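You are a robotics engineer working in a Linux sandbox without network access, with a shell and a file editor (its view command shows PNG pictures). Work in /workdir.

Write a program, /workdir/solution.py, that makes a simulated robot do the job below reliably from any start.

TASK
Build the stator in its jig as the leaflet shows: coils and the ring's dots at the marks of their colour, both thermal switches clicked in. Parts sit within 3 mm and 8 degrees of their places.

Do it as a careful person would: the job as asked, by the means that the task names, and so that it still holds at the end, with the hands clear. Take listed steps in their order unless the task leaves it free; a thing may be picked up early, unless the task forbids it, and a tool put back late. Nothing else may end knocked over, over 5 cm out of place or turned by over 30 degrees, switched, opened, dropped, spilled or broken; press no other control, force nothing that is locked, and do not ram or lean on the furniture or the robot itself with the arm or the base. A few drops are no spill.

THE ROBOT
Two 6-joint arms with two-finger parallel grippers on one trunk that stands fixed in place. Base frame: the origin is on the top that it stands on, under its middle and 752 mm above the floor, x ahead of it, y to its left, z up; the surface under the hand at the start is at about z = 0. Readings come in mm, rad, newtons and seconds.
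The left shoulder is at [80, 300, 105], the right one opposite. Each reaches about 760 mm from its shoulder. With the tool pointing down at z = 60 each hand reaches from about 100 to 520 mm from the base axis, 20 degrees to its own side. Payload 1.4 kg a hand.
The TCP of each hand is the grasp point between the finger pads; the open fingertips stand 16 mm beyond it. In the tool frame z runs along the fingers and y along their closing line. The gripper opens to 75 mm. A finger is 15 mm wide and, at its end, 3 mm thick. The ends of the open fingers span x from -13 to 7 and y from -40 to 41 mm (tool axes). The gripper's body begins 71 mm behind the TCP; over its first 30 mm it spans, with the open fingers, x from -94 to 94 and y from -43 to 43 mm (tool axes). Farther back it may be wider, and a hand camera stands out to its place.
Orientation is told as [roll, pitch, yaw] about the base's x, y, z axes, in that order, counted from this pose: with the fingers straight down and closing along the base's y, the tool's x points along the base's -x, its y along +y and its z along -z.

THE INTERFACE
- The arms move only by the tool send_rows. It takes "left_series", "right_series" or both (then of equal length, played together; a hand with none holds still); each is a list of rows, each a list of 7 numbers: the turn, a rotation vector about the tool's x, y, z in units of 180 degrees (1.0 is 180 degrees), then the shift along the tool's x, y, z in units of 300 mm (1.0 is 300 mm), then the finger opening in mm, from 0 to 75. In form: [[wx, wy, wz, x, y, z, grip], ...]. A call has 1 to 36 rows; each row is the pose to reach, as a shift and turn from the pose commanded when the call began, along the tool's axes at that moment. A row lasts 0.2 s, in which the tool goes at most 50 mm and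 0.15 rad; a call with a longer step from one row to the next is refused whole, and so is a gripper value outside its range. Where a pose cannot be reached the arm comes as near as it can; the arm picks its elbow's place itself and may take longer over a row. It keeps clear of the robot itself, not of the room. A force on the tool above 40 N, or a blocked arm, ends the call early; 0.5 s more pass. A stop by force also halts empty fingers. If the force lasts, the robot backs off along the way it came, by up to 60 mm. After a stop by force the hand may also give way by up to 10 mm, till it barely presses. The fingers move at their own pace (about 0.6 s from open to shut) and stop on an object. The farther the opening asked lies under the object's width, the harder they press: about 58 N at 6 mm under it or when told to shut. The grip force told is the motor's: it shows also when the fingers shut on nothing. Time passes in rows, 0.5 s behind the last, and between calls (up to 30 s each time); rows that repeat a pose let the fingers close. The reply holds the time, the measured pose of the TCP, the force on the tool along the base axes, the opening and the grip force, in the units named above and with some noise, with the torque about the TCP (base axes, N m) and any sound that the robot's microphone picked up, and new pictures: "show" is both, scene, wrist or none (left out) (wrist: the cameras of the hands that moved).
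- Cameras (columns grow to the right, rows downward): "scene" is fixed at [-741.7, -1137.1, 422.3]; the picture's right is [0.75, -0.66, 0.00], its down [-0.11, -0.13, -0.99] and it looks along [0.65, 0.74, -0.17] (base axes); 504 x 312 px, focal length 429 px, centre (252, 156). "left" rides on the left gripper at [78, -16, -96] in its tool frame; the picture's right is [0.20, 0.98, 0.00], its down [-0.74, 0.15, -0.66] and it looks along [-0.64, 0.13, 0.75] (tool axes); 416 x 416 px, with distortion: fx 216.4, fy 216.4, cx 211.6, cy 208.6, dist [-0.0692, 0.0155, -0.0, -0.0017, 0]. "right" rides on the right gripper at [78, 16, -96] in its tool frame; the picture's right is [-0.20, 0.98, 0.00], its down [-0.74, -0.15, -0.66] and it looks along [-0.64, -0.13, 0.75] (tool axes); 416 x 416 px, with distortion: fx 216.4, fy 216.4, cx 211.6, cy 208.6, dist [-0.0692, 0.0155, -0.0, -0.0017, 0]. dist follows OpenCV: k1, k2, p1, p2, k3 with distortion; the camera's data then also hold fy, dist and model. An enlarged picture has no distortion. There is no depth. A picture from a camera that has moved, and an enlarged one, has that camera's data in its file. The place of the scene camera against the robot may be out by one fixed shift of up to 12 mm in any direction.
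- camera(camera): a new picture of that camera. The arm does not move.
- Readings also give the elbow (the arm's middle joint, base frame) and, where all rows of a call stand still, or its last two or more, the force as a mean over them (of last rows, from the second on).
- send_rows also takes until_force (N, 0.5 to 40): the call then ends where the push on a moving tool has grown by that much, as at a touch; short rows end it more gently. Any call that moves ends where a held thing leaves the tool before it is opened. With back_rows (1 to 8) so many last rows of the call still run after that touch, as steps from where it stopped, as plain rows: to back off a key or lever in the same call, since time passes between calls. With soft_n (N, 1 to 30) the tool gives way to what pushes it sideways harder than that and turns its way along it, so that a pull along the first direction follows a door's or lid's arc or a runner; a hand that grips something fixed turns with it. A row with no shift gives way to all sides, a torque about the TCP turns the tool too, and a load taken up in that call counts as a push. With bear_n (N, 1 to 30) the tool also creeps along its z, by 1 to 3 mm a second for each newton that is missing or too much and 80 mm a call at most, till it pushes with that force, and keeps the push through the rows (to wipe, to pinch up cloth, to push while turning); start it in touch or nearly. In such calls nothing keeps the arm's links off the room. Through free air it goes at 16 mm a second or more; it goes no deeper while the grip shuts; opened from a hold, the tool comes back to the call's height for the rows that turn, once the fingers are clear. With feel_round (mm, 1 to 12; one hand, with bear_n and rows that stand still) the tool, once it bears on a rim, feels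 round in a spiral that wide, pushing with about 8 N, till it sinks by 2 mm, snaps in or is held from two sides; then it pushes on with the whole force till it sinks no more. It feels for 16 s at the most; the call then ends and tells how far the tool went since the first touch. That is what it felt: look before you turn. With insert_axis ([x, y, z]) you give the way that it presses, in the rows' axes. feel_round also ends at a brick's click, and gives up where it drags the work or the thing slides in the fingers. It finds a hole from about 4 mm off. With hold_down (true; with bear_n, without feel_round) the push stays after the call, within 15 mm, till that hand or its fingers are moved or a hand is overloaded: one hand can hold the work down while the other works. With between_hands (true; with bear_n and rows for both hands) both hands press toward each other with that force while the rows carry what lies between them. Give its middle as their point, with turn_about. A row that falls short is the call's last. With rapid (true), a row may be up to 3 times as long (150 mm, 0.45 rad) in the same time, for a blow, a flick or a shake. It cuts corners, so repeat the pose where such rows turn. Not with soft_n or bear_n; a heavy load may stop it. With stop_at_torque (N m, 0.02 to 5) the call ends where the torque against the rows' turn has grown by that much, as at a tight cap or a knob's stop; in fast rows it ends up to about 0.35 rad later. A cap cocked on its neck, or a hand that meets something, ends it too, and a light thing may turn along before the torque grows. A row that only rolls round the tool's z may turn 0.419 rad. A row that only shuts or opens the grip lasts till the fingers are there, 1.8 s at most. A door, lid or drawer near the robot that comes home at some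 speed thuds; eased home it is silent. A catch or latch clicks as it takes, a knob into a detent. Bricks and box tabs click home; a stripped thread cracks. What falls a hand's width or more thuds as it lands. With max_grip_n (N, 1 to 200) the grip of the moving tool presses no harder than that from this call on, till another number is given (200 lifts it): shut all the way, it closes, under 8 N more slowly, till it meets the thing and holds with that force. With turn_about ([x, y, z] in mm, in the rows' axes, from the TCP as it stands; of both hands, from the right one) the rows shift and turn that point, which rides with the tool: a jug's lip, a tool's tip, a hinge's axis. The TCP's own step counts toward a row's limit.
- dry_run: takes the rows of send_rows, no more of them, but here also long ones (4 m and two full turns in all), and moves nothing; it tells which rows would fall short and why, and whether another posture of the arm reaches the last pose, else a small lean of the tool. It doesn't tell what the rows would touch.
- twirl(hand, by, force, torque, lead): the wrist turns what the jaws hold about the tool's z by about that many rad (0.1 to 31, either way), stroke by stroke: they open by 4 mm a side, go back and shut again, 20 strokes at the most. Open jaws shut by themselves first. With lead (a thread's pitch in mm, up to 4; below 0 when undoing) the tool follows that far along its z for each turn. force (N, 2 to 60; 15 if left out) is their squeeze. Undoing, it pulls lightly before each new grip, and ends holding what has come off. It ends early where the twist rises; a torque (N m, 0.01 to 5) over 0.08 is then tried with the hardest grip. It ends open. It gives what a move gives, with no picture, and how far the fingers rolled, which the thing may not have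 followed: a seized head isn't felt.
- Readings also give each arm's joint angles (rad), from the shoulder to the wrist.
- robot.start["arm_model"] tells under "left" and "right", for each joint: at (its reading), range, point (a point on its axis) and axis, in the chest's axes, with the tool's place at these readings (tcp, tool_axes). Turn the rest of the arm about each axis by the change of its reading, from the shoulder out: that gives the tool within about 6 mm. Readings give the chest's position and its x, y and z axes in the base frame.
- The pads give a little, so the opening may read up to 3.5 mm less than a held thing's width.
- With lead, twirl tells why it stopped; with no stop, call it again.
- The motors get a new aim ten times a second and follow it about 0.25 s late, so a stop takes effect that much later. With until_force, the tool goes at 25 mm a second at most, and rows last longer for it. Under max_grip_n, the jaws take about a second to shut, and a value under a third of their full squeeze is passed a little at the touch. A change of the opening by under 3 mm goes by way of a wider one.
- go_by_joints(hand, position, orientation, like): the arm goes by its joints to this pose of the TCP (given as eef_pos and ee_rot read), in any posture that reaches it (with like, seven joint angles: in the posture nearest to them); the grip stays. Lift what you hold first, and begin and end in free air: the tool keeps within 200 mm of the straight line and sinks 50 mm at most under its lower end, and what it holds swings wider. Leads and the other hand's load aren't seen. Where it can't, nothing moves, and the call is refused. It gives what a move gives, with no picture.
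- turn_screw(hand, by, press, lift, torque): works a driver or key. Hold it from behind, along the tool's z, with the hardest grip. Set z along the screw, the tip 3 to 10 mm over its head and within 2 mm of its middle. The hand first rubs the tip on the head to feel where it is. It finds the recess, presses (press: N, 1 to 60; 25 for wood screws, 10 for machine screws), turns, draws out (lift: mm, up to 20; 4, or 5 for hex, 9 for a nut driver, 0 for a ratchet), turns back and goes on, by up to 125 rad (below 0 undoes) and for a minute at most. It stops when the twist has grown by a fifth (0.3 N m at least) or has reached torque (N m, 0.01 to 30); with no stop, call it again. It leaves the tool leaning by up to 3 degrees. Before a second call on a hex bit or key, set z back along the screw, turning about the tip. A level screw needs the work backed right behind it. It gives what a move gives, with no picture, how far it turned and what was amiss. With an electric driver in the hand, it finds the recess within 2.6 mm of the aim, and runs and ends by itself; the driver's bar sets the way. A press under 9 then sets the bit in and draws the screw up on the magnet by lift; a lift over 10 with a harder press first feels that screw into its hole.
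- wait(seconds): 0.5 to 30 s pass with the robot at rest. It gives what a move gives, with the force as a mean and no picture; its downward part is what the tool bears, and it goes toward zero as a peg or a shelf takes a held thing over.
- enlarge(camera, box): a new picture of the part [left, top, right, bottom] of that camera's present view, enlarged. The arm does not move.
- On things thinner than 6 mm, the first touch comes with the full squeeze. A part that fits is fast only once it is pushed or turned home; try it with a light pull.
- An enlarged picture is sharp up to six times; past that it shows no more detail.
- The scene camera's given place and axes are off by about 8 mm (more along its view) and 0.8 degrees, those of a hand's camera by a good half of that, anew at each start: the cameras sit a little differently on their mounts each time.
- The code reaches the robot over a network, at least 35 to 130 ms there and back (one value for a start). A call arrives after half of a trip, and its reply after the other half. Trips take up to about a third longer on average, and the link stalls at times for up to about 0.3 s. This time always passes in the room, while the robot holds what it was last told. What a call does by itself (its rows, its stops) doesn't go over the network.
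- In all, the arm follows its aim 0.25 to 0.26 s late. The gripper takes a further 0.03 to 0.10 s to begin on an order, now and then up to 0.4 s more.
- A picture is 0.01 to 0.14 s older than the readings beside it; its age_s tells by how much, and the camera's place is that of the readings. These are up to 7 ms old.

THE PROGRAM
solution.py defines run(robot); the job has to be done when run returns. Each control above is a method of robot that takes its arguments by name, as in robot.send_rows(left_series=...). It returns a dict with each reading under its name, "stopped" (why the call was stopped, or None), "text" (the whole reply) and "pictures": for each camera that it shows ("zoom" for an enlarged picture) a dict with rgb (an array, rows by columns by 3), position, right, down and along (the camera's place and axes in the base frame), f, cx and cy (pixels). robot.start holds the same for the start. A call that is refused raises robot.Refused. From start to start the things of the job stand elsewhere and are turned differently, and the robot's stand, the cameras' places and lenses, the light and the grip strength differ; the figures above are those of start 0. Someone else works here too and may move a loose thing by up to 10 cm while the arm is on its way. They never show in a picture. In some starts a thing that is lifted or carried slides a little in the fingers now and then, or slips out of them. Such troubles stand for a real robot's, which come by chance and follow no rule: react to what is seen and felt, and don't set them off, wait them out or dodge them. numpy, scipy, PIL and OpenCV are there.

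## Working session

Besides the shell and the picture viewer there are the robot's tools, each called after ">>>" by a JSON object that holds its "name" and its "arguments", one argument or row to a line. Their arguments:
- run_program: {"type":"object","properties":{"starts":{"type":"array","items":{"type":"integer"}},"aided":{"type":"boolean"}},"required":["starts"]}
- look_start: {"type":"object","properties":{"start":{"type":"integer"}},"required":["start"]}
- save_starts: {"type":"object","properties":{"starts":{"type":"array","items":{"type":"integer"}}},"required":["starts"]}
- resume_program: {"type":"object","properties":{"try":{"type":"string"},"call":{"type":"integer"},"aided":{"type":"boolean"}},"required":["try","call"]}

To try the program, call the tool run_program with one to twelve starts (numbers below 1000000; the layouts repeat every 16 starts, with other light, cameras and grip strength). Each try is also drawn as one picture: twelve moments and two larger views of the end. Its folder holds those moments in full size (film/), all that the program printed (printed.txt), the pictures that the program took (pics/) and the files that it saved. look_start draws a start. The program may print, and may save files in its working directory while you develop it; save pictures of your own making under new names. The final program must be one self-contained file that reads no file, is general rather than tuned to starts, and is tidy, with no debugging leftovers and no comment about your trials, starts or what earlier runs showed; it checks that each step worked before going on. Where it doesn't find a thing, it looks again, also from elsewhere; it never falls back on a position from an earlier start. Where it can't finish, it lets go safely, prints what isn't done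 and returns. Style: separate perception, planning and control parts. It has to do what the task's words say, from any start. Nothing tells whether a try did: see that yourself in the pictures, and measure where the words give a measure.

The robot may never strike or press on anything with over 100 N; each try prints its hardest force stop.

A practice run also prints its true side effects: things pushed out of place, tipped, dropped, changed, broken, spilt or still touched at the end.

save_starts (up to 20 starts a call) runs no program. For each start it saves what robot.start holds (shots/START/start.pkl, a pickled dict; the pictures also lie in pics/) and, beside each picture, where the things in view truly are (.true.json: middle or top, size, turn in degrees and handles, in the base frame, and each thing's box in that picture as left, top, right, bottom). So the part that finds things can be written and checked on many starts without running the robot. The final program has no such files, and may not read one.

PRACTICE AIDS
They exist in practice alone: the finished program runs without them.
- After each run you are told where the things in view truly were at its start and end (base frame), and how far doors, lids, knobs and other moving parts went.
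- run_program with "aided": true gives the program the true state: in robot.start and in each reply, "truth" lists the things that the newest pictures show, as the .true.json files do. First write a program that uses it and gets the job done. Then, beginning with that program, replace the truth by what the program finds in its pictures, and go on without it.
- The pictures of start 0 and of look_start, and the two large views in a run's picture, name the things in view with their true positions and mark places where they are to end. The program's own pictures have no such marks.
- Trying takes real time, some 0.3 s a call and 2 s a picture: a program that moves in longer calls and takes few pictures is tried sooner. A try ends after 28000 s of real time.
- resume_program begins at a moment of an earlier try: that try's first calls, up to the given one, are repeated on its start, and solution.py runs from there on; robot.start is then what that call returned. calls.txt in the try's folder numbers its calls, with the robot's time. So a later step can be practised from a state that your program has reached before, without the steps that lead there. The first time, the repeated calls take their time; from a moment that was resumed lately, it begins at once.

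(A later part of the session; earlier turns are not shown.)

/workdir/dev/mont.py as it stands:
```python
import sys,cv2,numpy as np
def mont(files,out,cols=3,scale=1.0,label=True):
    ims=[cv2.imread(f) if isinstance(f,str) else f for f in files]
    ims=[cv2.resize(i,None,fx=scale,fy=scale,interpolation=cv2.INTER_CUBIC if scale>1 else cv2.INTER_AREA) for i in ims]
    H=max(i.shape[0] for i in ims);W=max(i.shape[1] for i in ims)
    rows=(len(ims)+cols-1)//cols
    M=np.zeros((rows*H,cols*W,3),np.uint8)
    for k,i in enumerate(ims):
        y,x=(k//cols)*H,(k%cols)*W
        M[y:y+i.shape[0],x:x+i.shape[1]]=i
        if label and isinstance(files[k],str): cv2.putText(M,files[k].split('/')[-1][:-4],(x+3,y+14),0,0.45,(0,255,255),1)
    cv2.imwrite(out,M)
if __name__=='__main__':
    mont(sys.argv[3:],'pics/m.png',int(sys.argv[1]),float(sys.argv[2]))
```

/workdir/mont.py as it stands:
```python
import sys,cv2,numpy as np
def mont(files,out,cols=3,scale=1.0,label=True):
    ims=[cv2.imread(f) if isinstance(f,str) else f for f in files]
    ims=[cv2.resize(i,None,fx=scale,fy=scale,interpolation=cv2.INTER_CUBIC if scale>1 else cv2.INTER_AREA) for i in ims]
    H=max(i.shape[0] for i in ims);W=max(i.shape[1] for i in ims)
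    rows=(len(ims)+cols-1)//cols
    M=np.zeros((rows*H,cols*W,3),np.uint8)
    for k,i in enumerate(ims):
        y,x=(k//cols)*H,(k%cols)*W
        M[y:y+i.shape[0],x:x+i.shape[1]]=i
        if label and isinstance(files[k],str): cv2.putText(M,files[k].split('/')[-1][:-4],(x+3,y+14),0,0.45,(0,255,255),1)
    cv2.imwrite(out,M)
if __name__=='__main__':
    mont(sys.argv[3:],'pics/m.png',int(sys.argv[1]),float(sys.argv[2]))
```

```bash
cd /workdir && sed -n 1,320p src/g_job.py
```

```text
# ======================================================================================
# The job
# ======================================================================================

NUDGES = twist_grid(np.arange(-6, 6.1), np.arange(-6, 6.1), 0, 0, 0, np.arange(-6, 6.1, 2) * DEG)
FROM_VIEW_TO_VIEW = certainty(.3, .3, .2, .001, .001, .002)  # how well the camera's steps are known
PRESS = (.3, .6, 1, 1, 1, 1, 1, 1, 1)  # the share of the full push, row by row
SNUG = [(.2, 4), (.4, 4), (.6, 4), (.8, 4), *[(1, 4)] * 5, (.7, 5), (.5, 6), *[(.3, 7)] * 4]  # the share of the pull, and the push


class Cell:
    """The robot at its bench: moves the arms about and keeps the picture of the bench up to date."""

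    def __init__(self, robot):
        self.arms = {side: Arm(robot, side) for side in SIDES}
        self.bench = Bench()
        self.busy = set(SIDES)  # the arms that are not parked

    @property
    def models(self):
        return {side: arm.model for side, arm in self.arms.items()}

    @property
    def arms_in_turn(self):
        return sorted(self.arms.values(), key=lambda arm: arm.side not in self.busy)

    def body_of(self, kind):
        return {'yoke': YOKE, 'wedge': WEDGE, 'switch': SWITCH, 'ring': ring_body(self.bench.marks), **COILS}[kind]

    # ---- Getting about ----

    def travel(self, arm, goal, opening=None, shake=0.0):
        """Takes an arm to some joint angles, once the other one is out of the way."""
        for side in self.busy - {arm.side}:
            self.park(self.arms[side])
        self.busy.add(arm.side)
        self._follow_route(arm, goal, opening, shake)

    def park(self, arm):
        if arm.side in self.busy:
            self._follow_route(arm, overlook(arm.model, self.bench.parking(arm.side), PARKING_RADIUS))
            self.busy.remove(arm.side)

    def _follow_route(self, arm, goal, opening=None, shake=0.0):
        waypoints = route(arm.model, self.bench, arm.joints, goal, max(opening or 0, arm.width), arm.load)
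        if waypoints is None:
            raise Failure('no free way')
        if opening is not None and opening > arm.width + 3 and lowest(hand_scene(arm.tool, 0)) < self.bench.ceiling() - 8:
            arm.go(waypoints[:3])
            waypoints = waypoints[2:] or waypoints[-1:]
        arm.go(waypoints, opening, shake)

    def visit(self, arm, stations):
        """Takes the open hand to each of some joint angles that it can get to, and yields there."""
        for joints in stations:
            try:
                self.travel(arm, joints, 75)
            except Failure as failure:
                print(' visit', failure)  #dbg
                continue
            yield

    # ---- Finding things ----

    def set_up(self):
        """Finds the jig and the leaflet, and calibrates both arms."""
        bench, sweep, sightings = self.bench, [], []

        def repose():
            for arm, picture in sweep:
                arm.pose_picture(picture)
            return [picture for _, picture in sweep]

        def sight(arm, picture):
            found = find_jig(picture, (bench.jig, bench.marks))
            if found:
                sightings.append((arm.side, picture.joints, picture.lead, inverse(picture.pose) @ found[1], found[3]))
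                bench.jig = calibrate(self.models, sightings, bench.jig)

        for arm in self.arms.values():
            pictures = []
            for bearing, opening in ((-5, 75), (-50, 40), (-32, 75), (-15, 20), (20, 60)):
                arm.go([overlook(arm.model, SIDES[arm.side] * bearing * DEG, 170)], opening)
                pictures.append(arm.look())
            arm.balance = white_balance([picture.data for picture in pictures])
            for picture in pictures:
                picture.rgb *= arm.balance
            arm.model.mount = fit_mount(pictures, arm.model.mount)
            sweep += [(arm, picture) for picture in pictures]
        bench.leaflet = find_leaflet(repose())
        finds = [find_jig(picture) for picture in repose()]
        for radius, arm, bearing in itertools.product((300, 400), self.arms.values(), (-50, -25, 0)):
            joints = overlook(arm.model, SIDES[arm.side] * bearing * DEG, radius)
            for _ in self.visit(arm, [joints] if not any(finds) and is_roomy(arm.model, bench, joints, 25) else []):
                sweep.append((arm, arm.look()))
                finds.append(find_jig(sweep[-1][1]))
        if not any(finds):
            raise Failure('the jig is nowhere to be seen')
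        _, pose, bench.marks, _ = max(filter(None, finds), key=lambda entry: entry[0])
        bench.jig, self.busy = shift(pose[0, 3], pose[1, 3], PLATE_TOP) @ turn(Z, heading(pose)), set(SIDES)
        for arm, picture in sweep:
            repose()
            sight(arm, picture)
        bench.leaflet = find_leaflet(repose())
        for arm in self.arms.values():
            for _ in self.visit(arm, calibration_poses(arm.model, bench, 10)):
                sight(arm, arm.look(bench.jig[:3, 3], 230))
        bench.leaflet = find_leaflet(repose())
        print('jig', bench.jig[:3, 3], heading(bench.jig) / DEG, ''.join(s[0][0] for s in sightings), bench.leaflet and bench.leaflet[1][:3, 3])  #dbg

    def clues(self, arm, kinds):
        """What the arm's view hints at, by dark outlines and by the colours of some kinds: (kind, point, heading or None)."""
        bench, picture = self.bench, arm.look()
        known = bench.low_things() + bench.tall_things(arm.side) + picture.hand
        outlines = [clue for clue in dark_outlines(picture, picture.hand) if cast(known, picture.eye, unit(clue[1] - picture.eye)[None])[3][0] < 0]
        return [clue for clue in outlines + colour_patches(picture, known, kinds) if apart(clue[1], bench.jig[:3, 3]) < WORK_RADIUS]

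    def identify(self, arm, kind, point, angle):
        """Looks for a kind of thing that stands near a point: its pose, and how sure that is."""
        if kind == 'rack':
            bodies, size = [(RACK, np.eye(4))] + [(WEDGE, slot) for slot in RACK_SLOTS], 340
            poses, span, shown = [turn(Z, angle + k * 2.5 * DEG) for k in range(-3, 4)], 55, 1.0
        else:
            bodies, size = [(self.body_of(kind), np.eye(4))], 2 * self.body_of(kind).radius + 50
            poses, span, shown = sort_of(kind).resting_poses(0, 7.5 if kind == 'yoke' else 12), 27, 0.5
        pose, sureness = locate(arm.look(point, size), bodies, poses, point, span, self.bench.low_things(), shown)
        print(kind, point, pose[:3, 3], round(heading(pose) / DEG), round(sureness, 2))  #dbg
        return pose, sureness

    def take_stock(self, arm):
        """Notes the rack and the standing parts that show in the arm's view; goes nearer to what is doubtful."""
        bench, clues, doubts = self.bench, self.clues(arm, {*COLOURS, 'ring', 'switch'}), []
        eye, count = (arm.tool @ arm.model.mount)[:3, 3], len(bench.parts)

        def is_news(kind, point):
            fresh = [(part.body, part.pose) for part in bench.parts[count:]]
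            return ((bench.rack is None if kind == 'rack' else kind in bench.missing() - {'wedge'})
                    and cast(fresh, eye, unit(point - eye)[None])[3][0] < 0
                    and all(apart(point, part.centre) > 25 for part in bench.parts) and apart(point, bench.jig[:3, 3]) > 90)

        def note(kind, pose):
            if kind == 'rack':
                bench.rack = RACK, pose
                bench.parts += [Part('wedge', WEDGE, pose @ slot) for slot in RACK_SLOTS]
            elif all(apart(pose[:3, 3], part.pose[:3, 3]) > 15 for part in bench.parts):
                bench.parts.append(Part(kind, self.body_of(kind), pose))

        for kind, point, angle in clues:
            if is_news(kind, point):
                pose, sureness = self.identify(arm, kind, point, angle)
                if sureness > (0.88 if kind == 'rack' else 0.55):
                    note(kind, pose)
                elif sureness > 0.2:
                    doubts.append((kind, point, pose))
        for kind, point, pose in doubts:
            if is_news(kind, point):
                place = np.r_[pose[:2, 3], point[2]]
                for _ in self.visit(arm, itertools.islice(viewpoints(arm.model, bench, place, 300 if kind == 'rack' else 220), 1)):
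                    pose, sureness = self.identify(arm, kind, place, heading(pose))
                    if sureness > 0.47:
                        note(kind, pose)

    def rounds(self, is_needed):
        """Takes the arms over the bench, first near and then far, for as long as that is needed; yields each at each station."""
        for stations in ([(-5, 170), (35, 170), (35, 330), (0, 330), (-35, 330), (-45, 170), (-80, 170)],
                         [(75, 170), (120, 160), (-120, 160), (-160, 160), (-65, 300), (-20, 430), (15, 430)]):
            for arm in self.arms_in_turn:
                for bearing, radius in stations:
                    joints = overlook(arm.model, SIDES[arm.side] * bearing * DEG, radius)
                    if is_needed() and is_roomy(arm.model, self.bench, joints):
                        yield from (arm for _ in self.visit(arm, [joints]))

    def survey(self):
        for arm in self.rounds(self.bench.missing):
            self.take_stock(arm)

    def examine(self, arm, kind, point):
        """Looks from two sides for a part that may lie anyhow near a point, or have fallen into a seat; notes it."""
        bench, body, sort = self.bench, self.body_of(kind), sort_of(kind)
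        for arm in sorted(self.arms.values(), key=lambda other: other is not arm):
            stations = list(itertools.islice(viewpoints(arm.model, bench, point, 210, (0.9, -0.9, 0, 1.6, -1.6)), 2))
            if len(stations) == 2:
                break
        span = max(40, body.radius)
        pictures = [arm.look(point, 2 * (body.radius + span) + 10) for _ in self.visit(arm, stations)]
        if len(pictures) < 2:
            return
        seats = [seat for seat in bench.seats(kind) if apart(seat[:3, 3], point) < 40]
        resting = [pose for index in range(len(sort.rests)) for pose in sort.resting_poses(index, 12)]
        most_tilt = np.pi if len(sort.rests) > 1 else 55 * DEG
        others = bench.low_things() + bench.tall_things(arm.side)
        pose, sureness = max([locate_anyhow(pictures, body, resting, most_tilt, point, span, others)]
                             + [locate_over_seat(pictures, body, seat, sort.rim + 2, others) for seat in seats],
                             key=lambda entry: entry[1])
        print(' examine', kind, point, sureness, pose is not None and (apply(pose, body.centre), pose[2, :3], heading(pose) / DEG), arm.robot.n)  #dbg
        if sureness > 0.45:
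            part = Part(kind, body, by_its_nose(pictures, pose) if kind == 'wedge' else pose)
            for seat in seats:
                error = to_twist(inverse(seat) @ pose)
                if np.hypot(*error[:2]) < 2.5 and error[2] < sort.rim - 3 and np.linalg.norm(error[3:]) < 6 * DEG:
                    part.pose, part.seated = seat, True
            bench.parts.append(part)

    def search(self, kind):
        """Looks for the parts that have gone astray, first round the point where the last one was."""
        bench, examined = self.bench, []
        spot = bench.losses[-1][1] if bench.losses else bench.jig[:3, 3]

        def wanted():
            return bench.missing() & {kind, *(lost for lost, _ in bench.losses)}

        def follow_clues(arm):
            clues = sorted(self.clues(arm, wanted()), key=lambda clue: apart(clue[1], spot))
            for lost, point, _ in [clue for clue in clues if clue[0] in wanted()][:4]:
                is_known = any(part.kind == lost and np.linalg.norm(point - part.centre) < part.body.radius for part in bench.parts[count:])
                if lost in wanted() and not is_known and all(lost != other or apart(point, place) > 20 for other, place in examined):
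                    examined.append((lost, point))
                    self.examine(arm, lost, point)

        count, checked = len(bench.parts), set()
        for arm in self.arms_in_turn:
            stations = itertools.islice(viewpoints(arm.model, bench, spot * (1, 1, 0), 290), 3)
            for _ in self.visit(arm, (joints for joints in stations if wanted())):
                for part in [part for part in bench.parts[:count] if not part.seated and apart(part.centre, spot) < 120]:
                    if part not in checked and self.is_in_view(arm, part):
                        checked.add(part)
                        part.information = None
                        if not self.inspect(arm, part):
                            bench.strike_off(part)
                            count -= 1
                follow_clues(arm)
                if kind in wanted() and bench.is_over_jig(spot) and None not in checked:
                    checked.add(None)
                    self.examine(arm, kind, min([spot] + [apply(seat, self.body_of(kind).centre) for seat in bench.seats(kind)],
                                                key=lambda point: apart(point, spot) + 60 * (point is spot)))
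        for arm in self.rounds(wanted):
            follow_clues(arm)
        bench.losses = [loss for loss in bench.losses if loss[0] in bench.missing()]
        if kind in bench.missing():
            raise Failure('it is nowhere to be seen')

    # ---- Measuring ----

    def is_in_view(self, arm, part):
        tool = arm.tool
        lens = Picture(arm.lens, tool @ arm.model.mount, 1)
        return colour_agreement(lens, [(part.body, part.pose)], hand_scene(tool, arm.width) + self.bench.low_things(part))[1] > 0.65

    def inspect(self, arm, part):
        """Corrects the pose of a loose part by one more view from nearby; tells whether it was there."""
        picture, origin = arm.look(part.centre, 2 * part.body.radius + 30), shift(*part.centre)
        view = picture, origin, [(part.body, inverse(origin) @ part.pose)], picture.hand + self.bench.low_things(part)
        if part.information is None:
            prior = certainty(.9, .9, .35, .0015, .0015, .014) if part.rests_level else certainty(.9, .9, .9, .01, .01, .014)
            motion, information, share = search_edges(view, NUDGES, prior, 0.001)
        else:
            motion, information, share = fit_edges([view], part.information, (2.5, 1.2, 0.8, 0.6))
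        print(' inspect', round(share, 2), tw(motion))  #dbg
        if share > 0.5:
            part.pose = origin @ motion @ inverse(origin) @ part.pose
            part.information = np.linalg.inv(np.linalg.inv(information) + np.linalg.inv(FROM_VIEW_TO_VIEW))
        return share > 0.5

    def find_again(self, arm, part):
        """Makes sure of a loose part's pose; one that is not there is struck off."""
        if self.inspect(arm, part):
            return
        picture = arm.look(part.centre, 2 * part.body.radius + 50)
        poses = [turn(Z, angle * DEG) @ part.pose for angle in range(0, 360, 12)]
        pose, sureness = locate(picture, [(part.body, np.eye(4))], poses, part.centre, 17, self.bench.low_things(part))
        print(' again', round(sureness, 2), tw(inverse(part.pose) @ pose))  #dbg
        if sureness < 0.55:
            self.bench.strike_off(part)
            raise Failure('it is not where it was')
        part.pose = pose
        raise Failure('it has shifted')

    def check_hold(self, arm, may_have_turned=False):
        """Measures how the part lies in the fingers."""
        load, body = arm.load, arm.load.part.body
        picture = arm.look(apply(arm.tool @ load.pose, body.centre), 2 * body.radius + 25)
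        view = picture, picture.tool @ shift(*PAD), [(body, shift(*-PAD) @ load.pose)], picture.hand + self.bench.low_things(load.part)
        load.slip = find_slip(view, may_have_turned) @ load.slip
        print(' hold', tw(load.slip), 'width', arm.width)  #dbg

    def register(self, arm, guide=None):
        """Looks at the jig and corrects the pose of a part that is seated in it.

        Returns the motion from the world as known to the world as this view has it, and the tool's pose.
        """
        def fit(movers, others):
            view = picture, bench.jig, [(body, inverse(bench.jig) @ pose) for body, pose in movers], hand + others
            motion, _, share = fit_edges([view], certainty(2, 2, 1, .003, .003, .01), (3, 1.5, 0.8, 0.6))
            print('   world', round(share, 2), tw(motion))  #dbg
            return bench.jig @ motion @ inverse(bench.jig) if share > 0.5 else None

        bench, picture = self.bench, arm.look(self.bench.jig[:3, 3], 200)
        hand = picture.hand + ([(arm.load.part.body, picture.tool @ arm.load.pose)] if arm.load else [])
        jig, seated = bench.fixed()[:1], [(part.body, part.pose) for part in bench.parts if part.seated]
        world = fit(jig, seated)
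        if world is None:  # from low down no mark shows: go by what is seated
            world = fit(seated, jig) if seated else None
            return np.eye(4) if world is None else world, picture.tool
        if guide:
            others = hand + [(body, world @ pose) for body, pose in bench.low_things(guide, arm.load.part)]
            view = picture, world @ guide.pose, [(guide.body, np.eye(4))], others
            motion, _, share = fit_edges([view], certainty(1, 1, .2, 1e-4, 1e-4, .02), (1.5, 0.8, 0.6))
            print('   guide', round(share, 2), tw(motion))  #dbg
            if share > 0.55:
                guide.pose = guide.pose @ shift(motion[0, 3], motion[1, 3]) @ turn(Z, heading(motion))
            elif 0 < share < 0.4:
                guide.confirmed = False
        return world, picture.tool

    def seat_error(self, arm, part):
        """How a part in the arm's view sits, as a twist from its seat; None if it does not show there."""
        world, _ = self.register(arm)
        others = [(body, world @ pose) for body, pose in self.bench.low_things(part)]
        picture = arm.look(part.centre + 8 * Z, 2 * part.body.radius + 40)
        lifts = twist_grid(0, 0, np.arange(-1, min(part.sort.rim + 6, 36), 0.5), 0, 0, 0)
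```

```bash
cd /workdir && sed -n 320,629p src/g_job.py; cat dev/x13.py; cat dev/x8.py; cat dev/rec.py dev/tail0.py
```

```text
        lifts = twist_grid(0, 0, np.arange(-1, min(part.sort.rim + 6, 36), 0.5), 0, 0, 0)
        motion, _, share = search_edges((picture, world @ part.pose, [(part.body, np.eye(4))], picture.hand + others), lifts,
                                        certainty(.5, .5, 3, .01, .01, .02))
        print(' seated', round(share, 2), tw(motion), np.array(colour_agreement(picture, [(part.body, world @ part.pose @ motion)], picture.hand + others)))  #dbg
        return to_twist(motion) if share > 0.45 else None

    # ---- Handling ----

    def pick(self, arm, part, grip):
        """Grips a part and lifts it a little."""
        def tool_at(distance):
            return drawn_back(part.pose @ grip.tool, distance)

        opening, part.information = grip.width + 11, None
        above = max(8, highest([(part.body, part.pose)]) + 10 - lowest(hand_scene(tool_at(0), opening)[:2]))
        self.travel(arm, arm.joints_for(tool_at(above + 10)), opening)
        self.find_again(arm, part)
        arm.go([arm.joints_for(tool_at(above))], shake=2)
        self.find_again(arm, part)
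        arm.slide(tool_at(above), tool_at(0), 5)
        aim = np.zeros(3)
        for tries_left in (3, 2, 1, 0):
            self.inspect(arm, part)
            slip = to_twist(inverse(arm.tool @ shift(*PAD)) @ tool_at(0) @ shift(*PAD))
            print(' at grip', tw(from_twist(slip)))  #dbg
            if (abs(slip[:3]) < (3, 2.5, 2.2)).all() or not tries_left:
                break
            aim += 0.3 * slip[:3]
            arm.go([arm.joints_for(tool_at(0) @ shift(*aim))])
        if grip.is_sideways and lowest(hand_scene(tool_at(0), opening)) < lowest([(part.body, part.pose)]) + 2 and part.pose[2, 2] < 0.5:
            arm.bear(arm.joints_for(tool_at(0) @ shift(*aim)), FINGERTIP * Z, [-force * Z for force in (1, 2, 2, 2, 2)], 0.5)
            slip = to_twist(inverse(arm.tool @ shift(*PAD)) @ tool_at(0) @ shift(*PAD))
            print(' touched', tw(from_twist(slip)))  #dbg
        arm.set_fingers(0)
        if arm.is_empty or abs(arm.width - grip.width) > 3.5:
            print(' width', arm.width)  #dbg
            arm.set_fingers(opening)
            arm.draw_back(30)
            raise Failure('no grip')
        start, arm.load = arm.tool, Load(part, grip, from_twist(slip * (1, 0, 1, 0, 1, 0)))  # the pads have squared it up
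        arm.pressed, part.seated, part.confirmed, part.clicked = part, False, False, False
        arm.go([arm.joints_for(shift(z=z) @ start) for z in (0, 0, 5, 10, 15, 20, 30)])
        self.check_hold(arm)

    def let_go(self, arm, pose):
        """Opens the fingers round a part that has been brought to a pose, and draws back."""
        part, width = arm.load.part, arm.load.grip.width
        part.pose, part.tolls, arm.load = pose, {}, None
        arm.play([arm.joints] * 2)
        arm.set_fingers(widest_opening(self.bench, part, arm.tool, width))
        arm.draw_back(30)

    def put_down(self, arm, goal):
        """Sets the part in the fingers on the bench."""
        def tool_at(lift):
            return shift(z=lift) @ pose @ inverse(load.pose)

        load, pose, centre = arm.load, goal, apply(goal, arm.load.part.body.centre)
        self.travel(arm, arm.joints_for(tool_at(65)))
        picture = arm.look()
        if not is_vacant(picture, centre, load.part.body.radius, picture.hand + [(load.part.body, picture.tool @ load.pose)]):
            self.bench.clutter.append((Body([(prism(circle(25, 8), 0, 60), 'bench', 0)]), shift(*centre[:2])))
            raise Failure('the place is taken')
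        arm.go([arm.joints_for(tool_at(z)) for z in (45, 22)], shake=1.6)
        self.check_hold(arm)
        pose = eased(goal, load)
        foot = apply(load.pose @ inverse(pose), centre * (1, 1, 0))
        arm.slide(tool_at(22), tool_at(1), 5, foot)
        arm.bear(arm.joints_for(tool_at(0), foot), foot, [-force * Z for force in (0, 1, 2, 3, 3, 3, 3)], 0.5)
        print(' down', tw(inverse(goal) @ arm.tool @ load.pose))  #dbg
        self.let_go(arm, goal)

    def tamp(self, part, proud):
        """Presses on a seated part, which stands so many mm proud, with shut fingers; returns the arm."""
        side, grip = pressing_way(self.models, self.bench, part)
        arm, tool = self.arms[side], part.pose @ grip.tool
        tool = shift(z=min(highest([(part.body, part.pose)]), apply(tool, PAD)[2] + 9) - lowest(hand_scene(tool, 0)[:2])) @ tool
        self.travel(arm, arm.joints_for(shift(z=proud + 15) @ tool), 0, 1.6)
        world, arm.pressed = self.register(arm)[0], part
        arm.slide(shift(z=proud + 15) @ world @ tool, shift(z=1) @ world @ tool, 4)
        arm.bear(arm.joints_for(world @ tool), FINGERTIP * Z, [-1.3 * part.sort.push * share * Z for share in PRESS], 0.5)
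        arm.go([arm.joints_for(shift(z=z) @ tool) for z in (0, 5, 12, 22, proud + 22)])
        arm.set_fingers(40)
        return arm


class Insertion:
    """Threads the part that an arm holds into a seat, down to a height above it at which it is let go."""

    def __init__(self, cell, arm, seat, release_height):
        self.cell, self.arm, self.part, self.sort = cell, arm, arm.load.part, arm.load.part.sort
        self.guide = cell.bench.guide(self.part.kind)
        self.from_guide = inverse(self.guide.pose) @ seat if self.guide else seat
        self.seat, self.release_height, self.toe = seat, release_height, np.zeros(3)
        self.aim, self.sightings = np.zeros(3), (1.2 / (0.3 + 0.25 * self.sort.weight)) ** 2

    @property
    def place(self):
        """The seat in the world as known."""
        return self.guide.pose @ self.from_guide if self.guide else self.from_guide

    def tool_at(self, pose):
        return self.seat @ shift(*self.aim) @ pose @ inverse(self.arm.load.pose)

    def joints_at(self, pose):
        return self.arm.joints_for(self.tool_at(pose), apply(self.arm.load.pose, self.toe))

    def slide(self, start, goal, pace):
        self.arm.slide(self.tool_at(start), self.tool_at(goal), pace, apply(self.arm.load.pose, self.toe))

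    def offset(self, look=False):
        """Where the toe is, from its place in the seat."""
        tool = self.arm.tool
        if look:
            world, tool = self.cell.register(self.arm, self.guide)
            self.seat = world @ self.place
        pose = inverse(self.seat) @ tool @ self.arm.load.pose
        print('  offset', look, apply(pose, self.toe) - self.toe, tw(pose)[3:], self.arm.reply[self.arm.side + '_contact_force'])  #dbg
        return apply(pose, self.toe) - self.toe

    def bear(self, joints, forces, dither=0.0):
        self.arm.bear(joints, apply(self.arm.load.pose, self.toe), np.array(forces) @ self.seat[:3, :3].T, dither)

    def is_lined_up(self, pose):
        """Looks how far the toe hangs from a pose, and learns from that unless it rests on something."""
        error = self.offset(look=True) - apply(pose, self.toe) + self.toe
        if error[2] < 3:
            self.sightings += 1
            self.aim -= np.clip(error, -5, 5) / self.sightings
        return error[2] >= 3 or np.hypot(*error[:2]) < 1.8

    def shove(self):
        """Slides the part over the rim that it rests on toward its hole, till it sinks or has passed it."""
        start, joints = self.offset(look=True), self.arm.joints
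        way = unit(-start * (1, 1, 0))
        for force in np.arange(1.0, 4.7, 0.4):
            self.bear(joints, [(force - less) * way - 5 * Z for less in (0.3, 0.2, 0.1, 0, 0)], 0.7)
            now = self.offset()
            if now[2] < start[2] - 1.8 or now @ way > 1.2 + 0.6 * force:
                break

    def enter(self, pose, entry):
        """From a pose above the seat, sets the part on the rim and gets its toe into the hole."""
        above = shift(z=3.5) @ entry
        self.slide(pose, above, 6)
        for _ in range(2):
            if self.is_lined_up(above):
                break
            self.arm.go([self.joints_at(above)], shake=1.6)
        self.bear(self.joints_at(entry), [-force * Z for force in (0, 1, 2, 3, 4, 4)])
        if self.offset()[2] > self.sort.rim - 2:
            self.shove()
        if self.sort.snug:
            pull = -self.sort.snug * unit(np.r_[self.sort.slack, 0])
            self.bear(self.joints_at(entry), [share * pull - force * Z for share, force in SNUG], 0.7)

    def press_home(self):
        """Pushes the part onto its seat; a switch ever harder till it clicks."""
        for push in (1, 1.25, 1.5):
            self.bear(self.joints_at(np.eye(4)), [-self.sort.push * push * share * Z for share in PRESS], 0.8)
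            if self.part.kind != 'switch' or self.part.clicked or self.offset()[2] > 4:
                break

    def descend(self):
        """Slides the part down its hole; tells whether it got there."""
        def is_home():
            return self.part.clicked or goal == self.release_height and self.offset()[2] < goal + max(2.5, self.sort.rim / 8)

        jams = 0
        while jams < 2 and (lift := self.offset()[2]) < self.sort.rim + 8:
            goal = max(self.release_height, lift - 14)
            self.slide(shift(z=lift), shift(z=goal), 4)
            if goal == 0:
                self.press_home()
            if not is_home() and (goal == self.release_height or self.offset()[2] > goal + 3.5):
                jams += 1
                self.cell.check_hold(self.arm)
                if jams < 2 and not is_home():
                    self.shove()
            if is_home():
                return True
        return False

    def run(self):
        """Leaves the part in its seat."""
        cell, arm = self.cell, self.arm
        pose = shift(z=max(cell.bench.ceiling(self.part) - self.seat[2, 3] - 6, self.sort.rim + 6))
        cell.travel(arm, self.joints_at(pose), shake=1.6)
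        for attempt in range(4):
            self.toe, entry = self.sort.entry((-1) ** attempt)
            self.is_lined_up(pose)
            cell.check_hold(arm, may_have_turned=attempt > 0)
            self.enter(pose, entry)
            if self.descend():
                self.part.seated = True
                return cell.let_go(arm, self.place)
            self.slide(shift(z=self.offset()[2]), pose, 8)
        raise Failure('it does not go in')


def confirm(cell, part):
    """Looks whether a part sits in its seat, and presses it down if it stands proud or has not clicked."""
    def measured(arm):
        if apart(arm.tool[:3, 3], part.centre) < 60 and (error := cell.seat_error(arm, part)) is not None:
            return error
        for arm in cell.arms_in_turn:
            for _ in cell.visit(arm, itertools.islice(viewpoints(arm.model, cell.bench, part.centre, 170), 3)):
                if (error := cell.seat_error(arm, part)) is not None:
                    return error
        cell.bench.strike_off(part)
        raise Failure('it is not in its seat')

    error = measured(cell.arms_in_turn[0])
    for _ in range(2):
        if error[2] > 2 or part.kind == 'switch' and not part.clicked:
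            error = measured(cell.tamp(part, max(0, error[2])))
    if np.linalg.norm(error[:3]) > 3 or part.kind == 'switch' and not part.clicked and error[2] > 0.7:
        part.pose, part.seated = part.pose @ from_twist(error), False
        raise Failure('it does not sit right')
    part.confirmed = True


def free_hands(cell):
    """After a mishap, leaves the arms with empty fingers."""
    for arm in cell.arms.values():
        if arm.load and arm.is_empty:
            arm.load.part.pose = arm.tool @ arm.load.pose
            cell.bench.strike_off(arm.load.part)
            arm.load = None
        if arm.load:
            goal = parking_pose(arm.model, cell.bench, arm.load)
            if goal is None:
                raise Failure('no room to put it down')
            cell.put_down(arm, goal)


def carry(cell, kind):
    """Takes one part of a kind to its seat, or to where it can be gripped anew."""
    move = next_move(cell.models, cell.bench, kind)
    if move is None:
        for part in cell.bench.loose(kind):
            cell.bench.strike_off(part)
        raise Failure('there is no way to carry it')
    arm, part = cell.arms[move.side], move.part
    print('==', kind, move.side, move.cost, move.is_final, move.lift, move.part.centre, (move.start @ move.grip.tool)[2, :3], move.grip.width, arm.robot.n)  #dbg
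    part.pose, part.tolls[move.way] = move.start, part.tolls.get(move.way, 0) + 2
    cell.pick(arm, part, move.grip)
    if move.is_final:
        Insertion(cell, arm, move.goal, move.lift).run()
    else:
        cell.put_down(arm, move.goal)


def unfinished(bench):
    """The kinds of which some part is not known to sit right, in the leaflet's order."""
    return [kind for kind, count in WANTED.items() if sum(part.confirmed for part in bench.seated(kind)) < count]


def assemble(cell):
    """Takes one step after another till all parts sit right, or till too many steps in a row bring no progress."""
    bench, most_seated, idle_steps = cell.bench, 0, 0
    while unfinished(bench):
        kind = unfinished(bench)[0]
        try:
            free_hands(cell)
            doubtful = [part for part in bench.seated(kind) if not part.confirmed]
            if doubtful:
                confirm(cell, doubtful[0])
                CHECKPOINT(cell, 'done ' + kind)  #dbg
            elif kind in bench.missing():
                cell.search(kind)
            else:
                carry(cell, kind)
        except Failure as failure:
            print(f'{kind}: {failure}')
            MISHAP(cell, kind, failure)  #dbg
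            idle_steps += 1
        seated = sum(part.confirmed for part in bench.parts)
        most_seated, idle_steps = max(most_seated, seated), 0 if seated > most_seated else idle_steps + 1
        if idle_steps > 24:
            raise Failure(f'a {kind} could not be found, reached or fitted')


def withdraw(cell):
    """Sets down whatever the fingers hold and takes both arms away from the work."""
    for step in [functools.partial(free_hands, cell)] + [functools.partial(cell.park, arm) for arm in cell.arms_in_turn]:
        for _ in range(3):
            try:
                step()
                break
            except Failure as failure:
                print(f'withdrawing: {failure}')


def run(robot):
    cell = Cell(robot)
    try:
        cell.set_up()
        cell.survey()
        CHECKPOINT(cell, 'survey ' + str(cell.bench.missing()))  #dbg
        assemble(cell)
        for part in cell.bench.seated('ring') + cell.bench.seated('switch'):  # a last look, after all pressing
            part.confirmed = False
        assemble(cell)
    except Failure as failure:
        print(f'giving up: {failure}')
        MISHAP(cell, 'END', failure)  #dbg
    withdraw(cell)
    left_over = unfinished(cell.bench)
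    print('not done: ' + ', '.join(left_over) if left_over else 'the stator is built')
# own test drops: the fingers are opened at a random row of a carry
START=int(os.getcwd().split('start')[-1]);_rng=np.random.default_rng(START+1000*SEED);_done={}
_follow=Cell._follow_route
def _follow_route(self,arm,goal,opening=None,shake=0.0):
    load=arm.load
    if load and START in DROPS and _done.get(load.part.kind,0)<DROPS[START].get(load.part.kind,0) and not getattr(load.part,'was_dropped',0):
        waypoints=route(arm.model,self.bench,arm.joints,goal,arm.width,load)
        if waypoints is not None:
            _done[load.part.kind]=_done.get(load.part.kind,0)+1;load.part.was_dropped=1
            W=np.array([arm.joints]+waypoints);P=np.vstack([np.linspace(a,b,int(abs(a-b).max()/0.05)+2)[1:] for a,b in zip(W,W[1:])])
            k=int(len(P)*min(1,_rng.uniform(*SPAN)));k=max(k,1)
            arm.go(list(P[:k]));arm.load=None
            print('OWN DROP',load.part.kind,k,len(P),apply(arm.tool@load.pose,load.part.body.centre))
            arm.play([arm.holding(j) for j in list(P[k:k+3])+[P[min(k+2,len(P)-1)]]],load.grip.width+14);arm.set_fingers(0);arm.load=load
            if arm.is_empty: raise Failure('own drop')
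    _follow(self,arm,goal,opening,shake)
Cell._follow_route=_follow_route
_M=MISHAP
def MISHAP(cell,kind,f):
    if 'own drop' in str(f): dump(cell,'state%d.pkl'%cell.arms['left'].robot.n)
    else: _M(cell,kind,f)
import traceback
build=run
def run(robot):
    robot=Log(robot)
    for n in ('locate','search_edges','fit_edges','locate_anyhow','locate_over_seat'): record(n,lambda:robot.n)
    try: build(robot)
    except Exception as e:
        print(traceback.format_exc());_print('CRASH',robot.n,repr(e)[:200])
    _print(open('out.txt').read().strip().split('\n')[-1][:100])
import pickle,io
def _names():
    d={'YOKE':YOKE,'WEDGE':WEDGE,'SWITCH':SWITCH,'RACK':RACK,'PALM':PALM,'WRIST':WRIST,'MAST':MAST,'PARKED_ARM':PARKED_ARM,'FINGERS[1]':FINGERS[1],'FINGERS[-1]':FINGERS[-1]}
    d.update({'COILS[%r]'%c:COILS[c] for c in COLOURS})
    for p in itertools.permutations(COLOURS): d['jig_body(%r)'%(p*2,)]=jig_body(p*2);d['ring_body(%r)'%(p*2,)]=ring_body(p*2)
    return {id(b):n for n,b in d.items()}
_N={}
class _P(pickle.Pickler):
    def persistent_id(s,o):
        if isinstance(o,Body):
            if not _N: _N.update(_names())
            return ('B',_N.get(id(o)) or 'Body([(np.array(%r),"white",0)])'%o.corners.tolist())
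        if isinstance(o,Picture):
            d=dict(o.__dict__);raw=d['data']['rgb'];d['bal']=d.pop('rgb').mean((0,1))/raw.mean((0,1))
            d['data']=dict(d['data'],rgb=cv2.imencode('.png',raw)[1]);return ('P',d)
        if isinstance(o,Part): return ('T',{k:v for k,v in o.__dict__.items() if k!='sort'})
class _U(pickle.Unpickler):
    def persistent_load(s,p):
        if p[0]=='B': return eval(p[1])
        if p[0]=='T': o=Part.__new__(Part);o.__dict__.update(p[1]);o.sort=sort_of(o.kind);return o
        d=p[1];d['data']['rgb']=cv2.imdecode(d['data']['rgb'],1);o=Picture(d['data'],d['pose'],d['bal']);o.__dict__.update(d);return o
def records(path,name=None):
    f=open(path+'/rec.pkl','rb')
    while True:
        try: h=pickle.load(f)
        except EOFError: return
        if name is None or h[0]==name: yield h[:2]+tuple(_U(io.BytesIO(h[2])).load())
_DEPTH=0
def record(name,counter):
    f=globals()[name]
    def g(*a,**k):
        global _DEPTH
        _DEPTH+=1
        try: r=f(*a,**k)
        finally: _DEPTH-=1
        if _DEPTH: return r
        b=io.BytesIO();_P(b).dump((a,k,r))
        with open('rec.pkl','ab') as o: pickle.dump((name,counter(),b.getvalue()),o)
        return r
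    globals()[name]=g
import pickle, time, os, sys
np.set_printoptions(precision=2,suppress=True,linewidth=200)
class Log:
    def __init__(s,robot): s.r=robot; s.start=robot.start; s.log=[]; s.Refused=robot.Refused; s.n=0
    def __getattr__(s,n):
        def f(**k):
            s.n+=1; r=getattr(s.r,n)(**k); extra=[l for l in r['text'].split('\n') if not l.startswith(('t:','left','right','chest','hardest','stops so')) or 'out of reach' in l] if n in('send_rows','go_by_joints','wait') else []
            if extra: print('TEXT',s.n,extra,[q for q in r if q not in s.start and 'joints allow' not in q])
            return r
        return f
_fit=fit_edges;DBG=[]
def overlay(picture,scene,count,text=''):
    im=np.clip(picture.rgb[...,::-1]*1.2,0,255).astype(np.uint8).copy()
    if count:
        for u in visible_edges(picture,scene,count)[1]: cv2.circle(im,tuple((u*16).round().astype(int).tolist()),11,(0,255,0),-1,cv2.LINE_AA,4)
    cv2.putText(im,text,(3,14),0,0.5,(0,255,255),1)
    return im
def dump(cell,name):
    b=cell.bench
    S=dict(busy=cell.busy,jig=b.jig,marks=b.marks,rack=b.rack and b.rack[1],leaflet=b.leaflet and (b.leaflet[0].corners,b.leaflet[1]),
      parts=[{k:v for k,v in p.__dict__.items() if k not in('body','sort')} for p in b.parts],losses=b.losses,
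      loads={s:a.load and (b.parts.index(a.load.part),a.load.grip.__dict__,a.load.slip) for s,a in cell.arms.items()},
      arms={s:({k:v for k,v in a.__dict__.items() if k not in('robot','model','reply','load','pressed')},a.model.__dict__,{k:v for k,v in a.reply.items() if k!='pictures'}) for s,a in cell.arms.items()})
    pickle.dump(S,open(name,'wb'))
def restore(robot,name):
    S=pickle.load(open(name,'rb'));cell=Cell.__new__(Cell);b=cell.bench=Bench();cell.arms={};cell.busy=S.get('busy',set(SIDES))
    b.losses=S.get('losses',[]);b.jig,b.marks=S['jig'],S['marks'];b.rack=None if S['rack'] is None else (RACK,S['rack'])
    b.leaflet=S['leaflet'] and (Body([(S['leaflet'][0],'white',0)]),S['leaflet'][1])
    for d in S['parts']:
        p=Part(d['kind'],cell.body_of(d['kind']),d['pose']);p.__dict__.update(d);b.parts.append(p)
    for s,(d,m,r) in S['arms'].items():
        a=cell.arms[s]=Arm.__new__(Arm);a.pressed=None;a.trim,a.arrivals=np.array([-.1,0,-.27,-.1,0,-.1])*DEG*(1 if s=='left' else np.array([0,0,1,0,0,0])),5;a.__dict__.update(d);a.robot=robot;a.reply=r;a.model=ArmModel.__new__(ArmModel);a.model.__dict__.update(m)
        l=S.get('loads',{}).get(s);a.load=l and Load(b.parts[l[0]],Grip(**dict({'is_sideways':False},**l[1])),l[2] if l[2].ndim==2 else from_twist(l[2]))
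    return cell
_print=print
def print(*a):
    with open('out.txt','a') as f: _print(*[round(float(x),2) if isinstance(x,(float,np.floating)) else x for x in a],file=f)
def tw(p): return to_twist(p)*(1,1,1,57.3,57.3,57.3)
ARRIVALS=[]

def CHECKPOINT(cell,tag):
    n=cell.arms['left'].robot.n;dump(cell,'state%d.pkl'%n);print('#',n,tag,round(time.process_time()),round(time.time()-T0));pickle.dump(ARRIVALS,open('arrivals.pkl','wb'))
T0=time.time()

def MISHAP(cell,kind,f):
    n=cell.arms['left'].robot.n;dump(cell,'state%d.pkl'%n);_print(n,kind,str(f)[:90],[(s[0],a.tool[:3,3].round()) for s,a in cell.arms.items() if s in cell.busy])
    global _BAD;_BAD=_BAD+1 if 'nowhere' in str(f) or 'no way' in str(f) else _BAD
    if _BAD>2: raise SystemError('dev abort')
_BAD=0
```

```bash
cd /workdir && cat dev/t7.py; cat dev/plan.py; cat dev/sl.py; ls runs | tail -20; ls runs/041_start6
```

```text
exec(open('/workdir/dev/sl.py').read())
cell=restore(None,'/workdir/runs/041_start6/state496.pkl');b=cell.bench;p=Part('switch',SWITCH,shift(129,-235)@turn(Z,97*DEG));b.parts.append(p);print(p.centre,heading(p.pose)/DEG)
for side,m in cell.models.items():
  for g in p.sort.grips:
    tool=p.pose@g.tool;tilt=np.arccos(-tool[2,2])/DEG
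    if tilt>75: continue
    j=m.joints(tool);j2=reach(m,drawn_back(tool,30),10*DEG,PAD)
    if j is None or room(j)<-0.15: continue
    print(side,g.width,g.is_sideways,tool[:3,2],'room %.2f'%room(j),j,'self %.0f'%self_gap(j,g.width+10),None if j2 is None else round(self_gap(j2,g.width+10)),'cost %.1f %.1f'%(posture_cost(m,tool,g.width+10),clearance_cost(b,side,b.low_things(p),tool,g.width+10)))
exec(open('/workdir/dev/sl.py').read())
def truth(n):
    T={}
    for f in glob.glob(f'/workdir/shots/{n}/pics/*.true.json'):
        for t in json.load(open(f))['things']: T[(t['name'],tuple(t['centre']))]=t['yaw']
    return T
def nominal():
    st=pickle.load(open('/workdir/shots/0/start.pkl','rb'));M={}
    for s in SIDES:
        M[s]=ArmModel(s,inverse(reading(st,s))@camera_reading(st['pictures'][s]))
    return M
def bench_of(n):
    b=Bench();T=truth(n);W=sorted([(p,y) for (k,p),y in T.items() if 'wedge' in k]);mid=np.mean([W[0][0],W[-1][0]],0);a=W[0][1]*DEG
    R=shift(*mid[:2])@turn(Z,a);b.rack=RACK,R;b.marks=COLOURS*2
    b.jig=R@shift(-73,258,8)@turn(Z,np.pi/2)
    b.parts=[Part('wedge',WEDGE,R@s) for s in RACK_SLOTS]
    for (k,p),y in T.items():
        kind=k.split()[0] if 'coil' in k else k.split()[-1]
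        if kind in WANTED and kind!='wedge':
            body={'yoke':YOKE,'switch':SWITCH,'ring':ring_body(b.marks),**COILS}[kind]
            b.parts.append(Part(kind,body,shift(*p[:2])@turn(Z,y*DEG)@shift(*-body.centre[:2])))
    return b
def play(M,b,kinds=WANTED,say=print):
    for kind in kinds:
        out=[]
        while b.loose(kind) and b.seats(kind):
            t=time.time();m=next_move(M,b,kind)
            if not m: out.append('NONE%s'%b.loose(kind)[0].centre[:2].round());b.parts.remove(b.loose(kind)[0]);continue
            tl=lambda p:round(np.arccos(-(p@m.grip.tool)[2,2])/DEG)
            out.append('%s%s%.1f[%d,%d%s]%s'%(m.side[0],'' if m.is_final else '>',m.cost,tl(m.start),tl(m.goal),' L%d'%m.lift if m.lift else '','(%ds)'%(time.time()-t) if time.time()-t>4 else ''))
            m.part.pose,m.part.seated=m.goal,m.is_final
        if out: say(' ',kind,' '.join(out))
if __name__=='__main__' and len(sys.argv)>1:
    M=nominal()
    for n in eval(sys.argv[1]):
        L=[];play(M,bench_of(n),say=lambda *a:L.append(' '.join(a[1:])));print(n,' | '.join(L),flush=True)
import glob,pickle,sys,time,json,os
for _f in sorted(glob.glob('/workdir/src/[a-h]_*.py')): exec(compile(open(_f).read(),_f,'exec'))
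sys.path.insert(0,'/workdir/dev')
from mont import mont
np.set_printoptions(precision=2,suppress=True,linewidth=200)
def overlay(picture,scene,count,scale=1,text='',gain=1.2):
    im=cv2.resize(np.clip(picture.rgb[...,::-1]*gain,0,255).astype(np.uint8),None,fx=scale,fy=scale,interpolation=cv2.INTER_CUBIC)
    if count:
        for u in visible_edges(picture,scene,count)[1]: cv2.circle(im,tuple((((u+0.5)*scale-0.5)*16).round().astype(int).tolist()),11,(0,255,0),-1,cv2.LINE_AA,4)
    cv2.putText(im,text,(3,14),0,0.5,(0,255,255),1)
    return im
def reading(r,s): return frame(Rotation.from_euler('xyz',r[s+'_ee_rot']).as_matrix()@DOWN,r[s+'_eef_pos'])
exec(open('/workdir/dev/rec.py').read())
def ov(picture,scene,count,text,crop=1):
    im=np.clip(picture.rgb[...,::-1]*1.25,0,255).astype(np.uint8).copy()
    P,u,n,s,f=visible_edges(picture,scene,count);sc=picture.scale(P.mean(0));off,g=seek_edges(picture,u,n,s,f,max(1.5,0.6*sc));ok=(g>2.5)&(abs(off)<3*np.hypot(.3,.07*sc))
    c=u.mean(0);h=max(60,int(abs(u-c).max()*1.15));k=400/(2*h)
    im=cv2.warpAffine(im,np.array([[k,0,200-k*c[0]],[0,k,200-k*c[1]]]),(400,400),flags=cv2.INTER_CUBIC)
    for p,o in zip((u-c)*k+200,ok): cv2.circle(im,tuple((p*16).round().astype(int).tolist()),14,(0,255,0) if o else (255,0,255),-1,cv2.LINE_AA,4)
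    cv2.putText(im,text,(3,14),0,0.5,(0,255,255),1);return im
exec(open('/workdir/dev/tail0.py').read().replace('def overlay','def overlay_').replace('_print=print\ndef print','def _unused'))
035_start4
036_start0
037_start1
037_start2
037_start3
037_start9
038_start5
039_start10
039_start13
039_start14
039_start4
040_start1
040_start10
040_start14
040_start9
041_start11
041_start12
041_start14
041_start6
041_start9
arrivals.pkl
calls.txt
film
film.png
out.txt
pics
printed.txt
rec.pkl
solution.py
state122.pkl
state148.pkl
state172.pkl
state201.pkl
state232.pkl
state261.pkl
state288.pkl
state315.pkl
state342.pkl
state368.pkl
state394.pkl
state422.pkl
state448.pkl
state471.pkl
state496.pkl
state512.pkl
state518.pkl
state98.pkl
```

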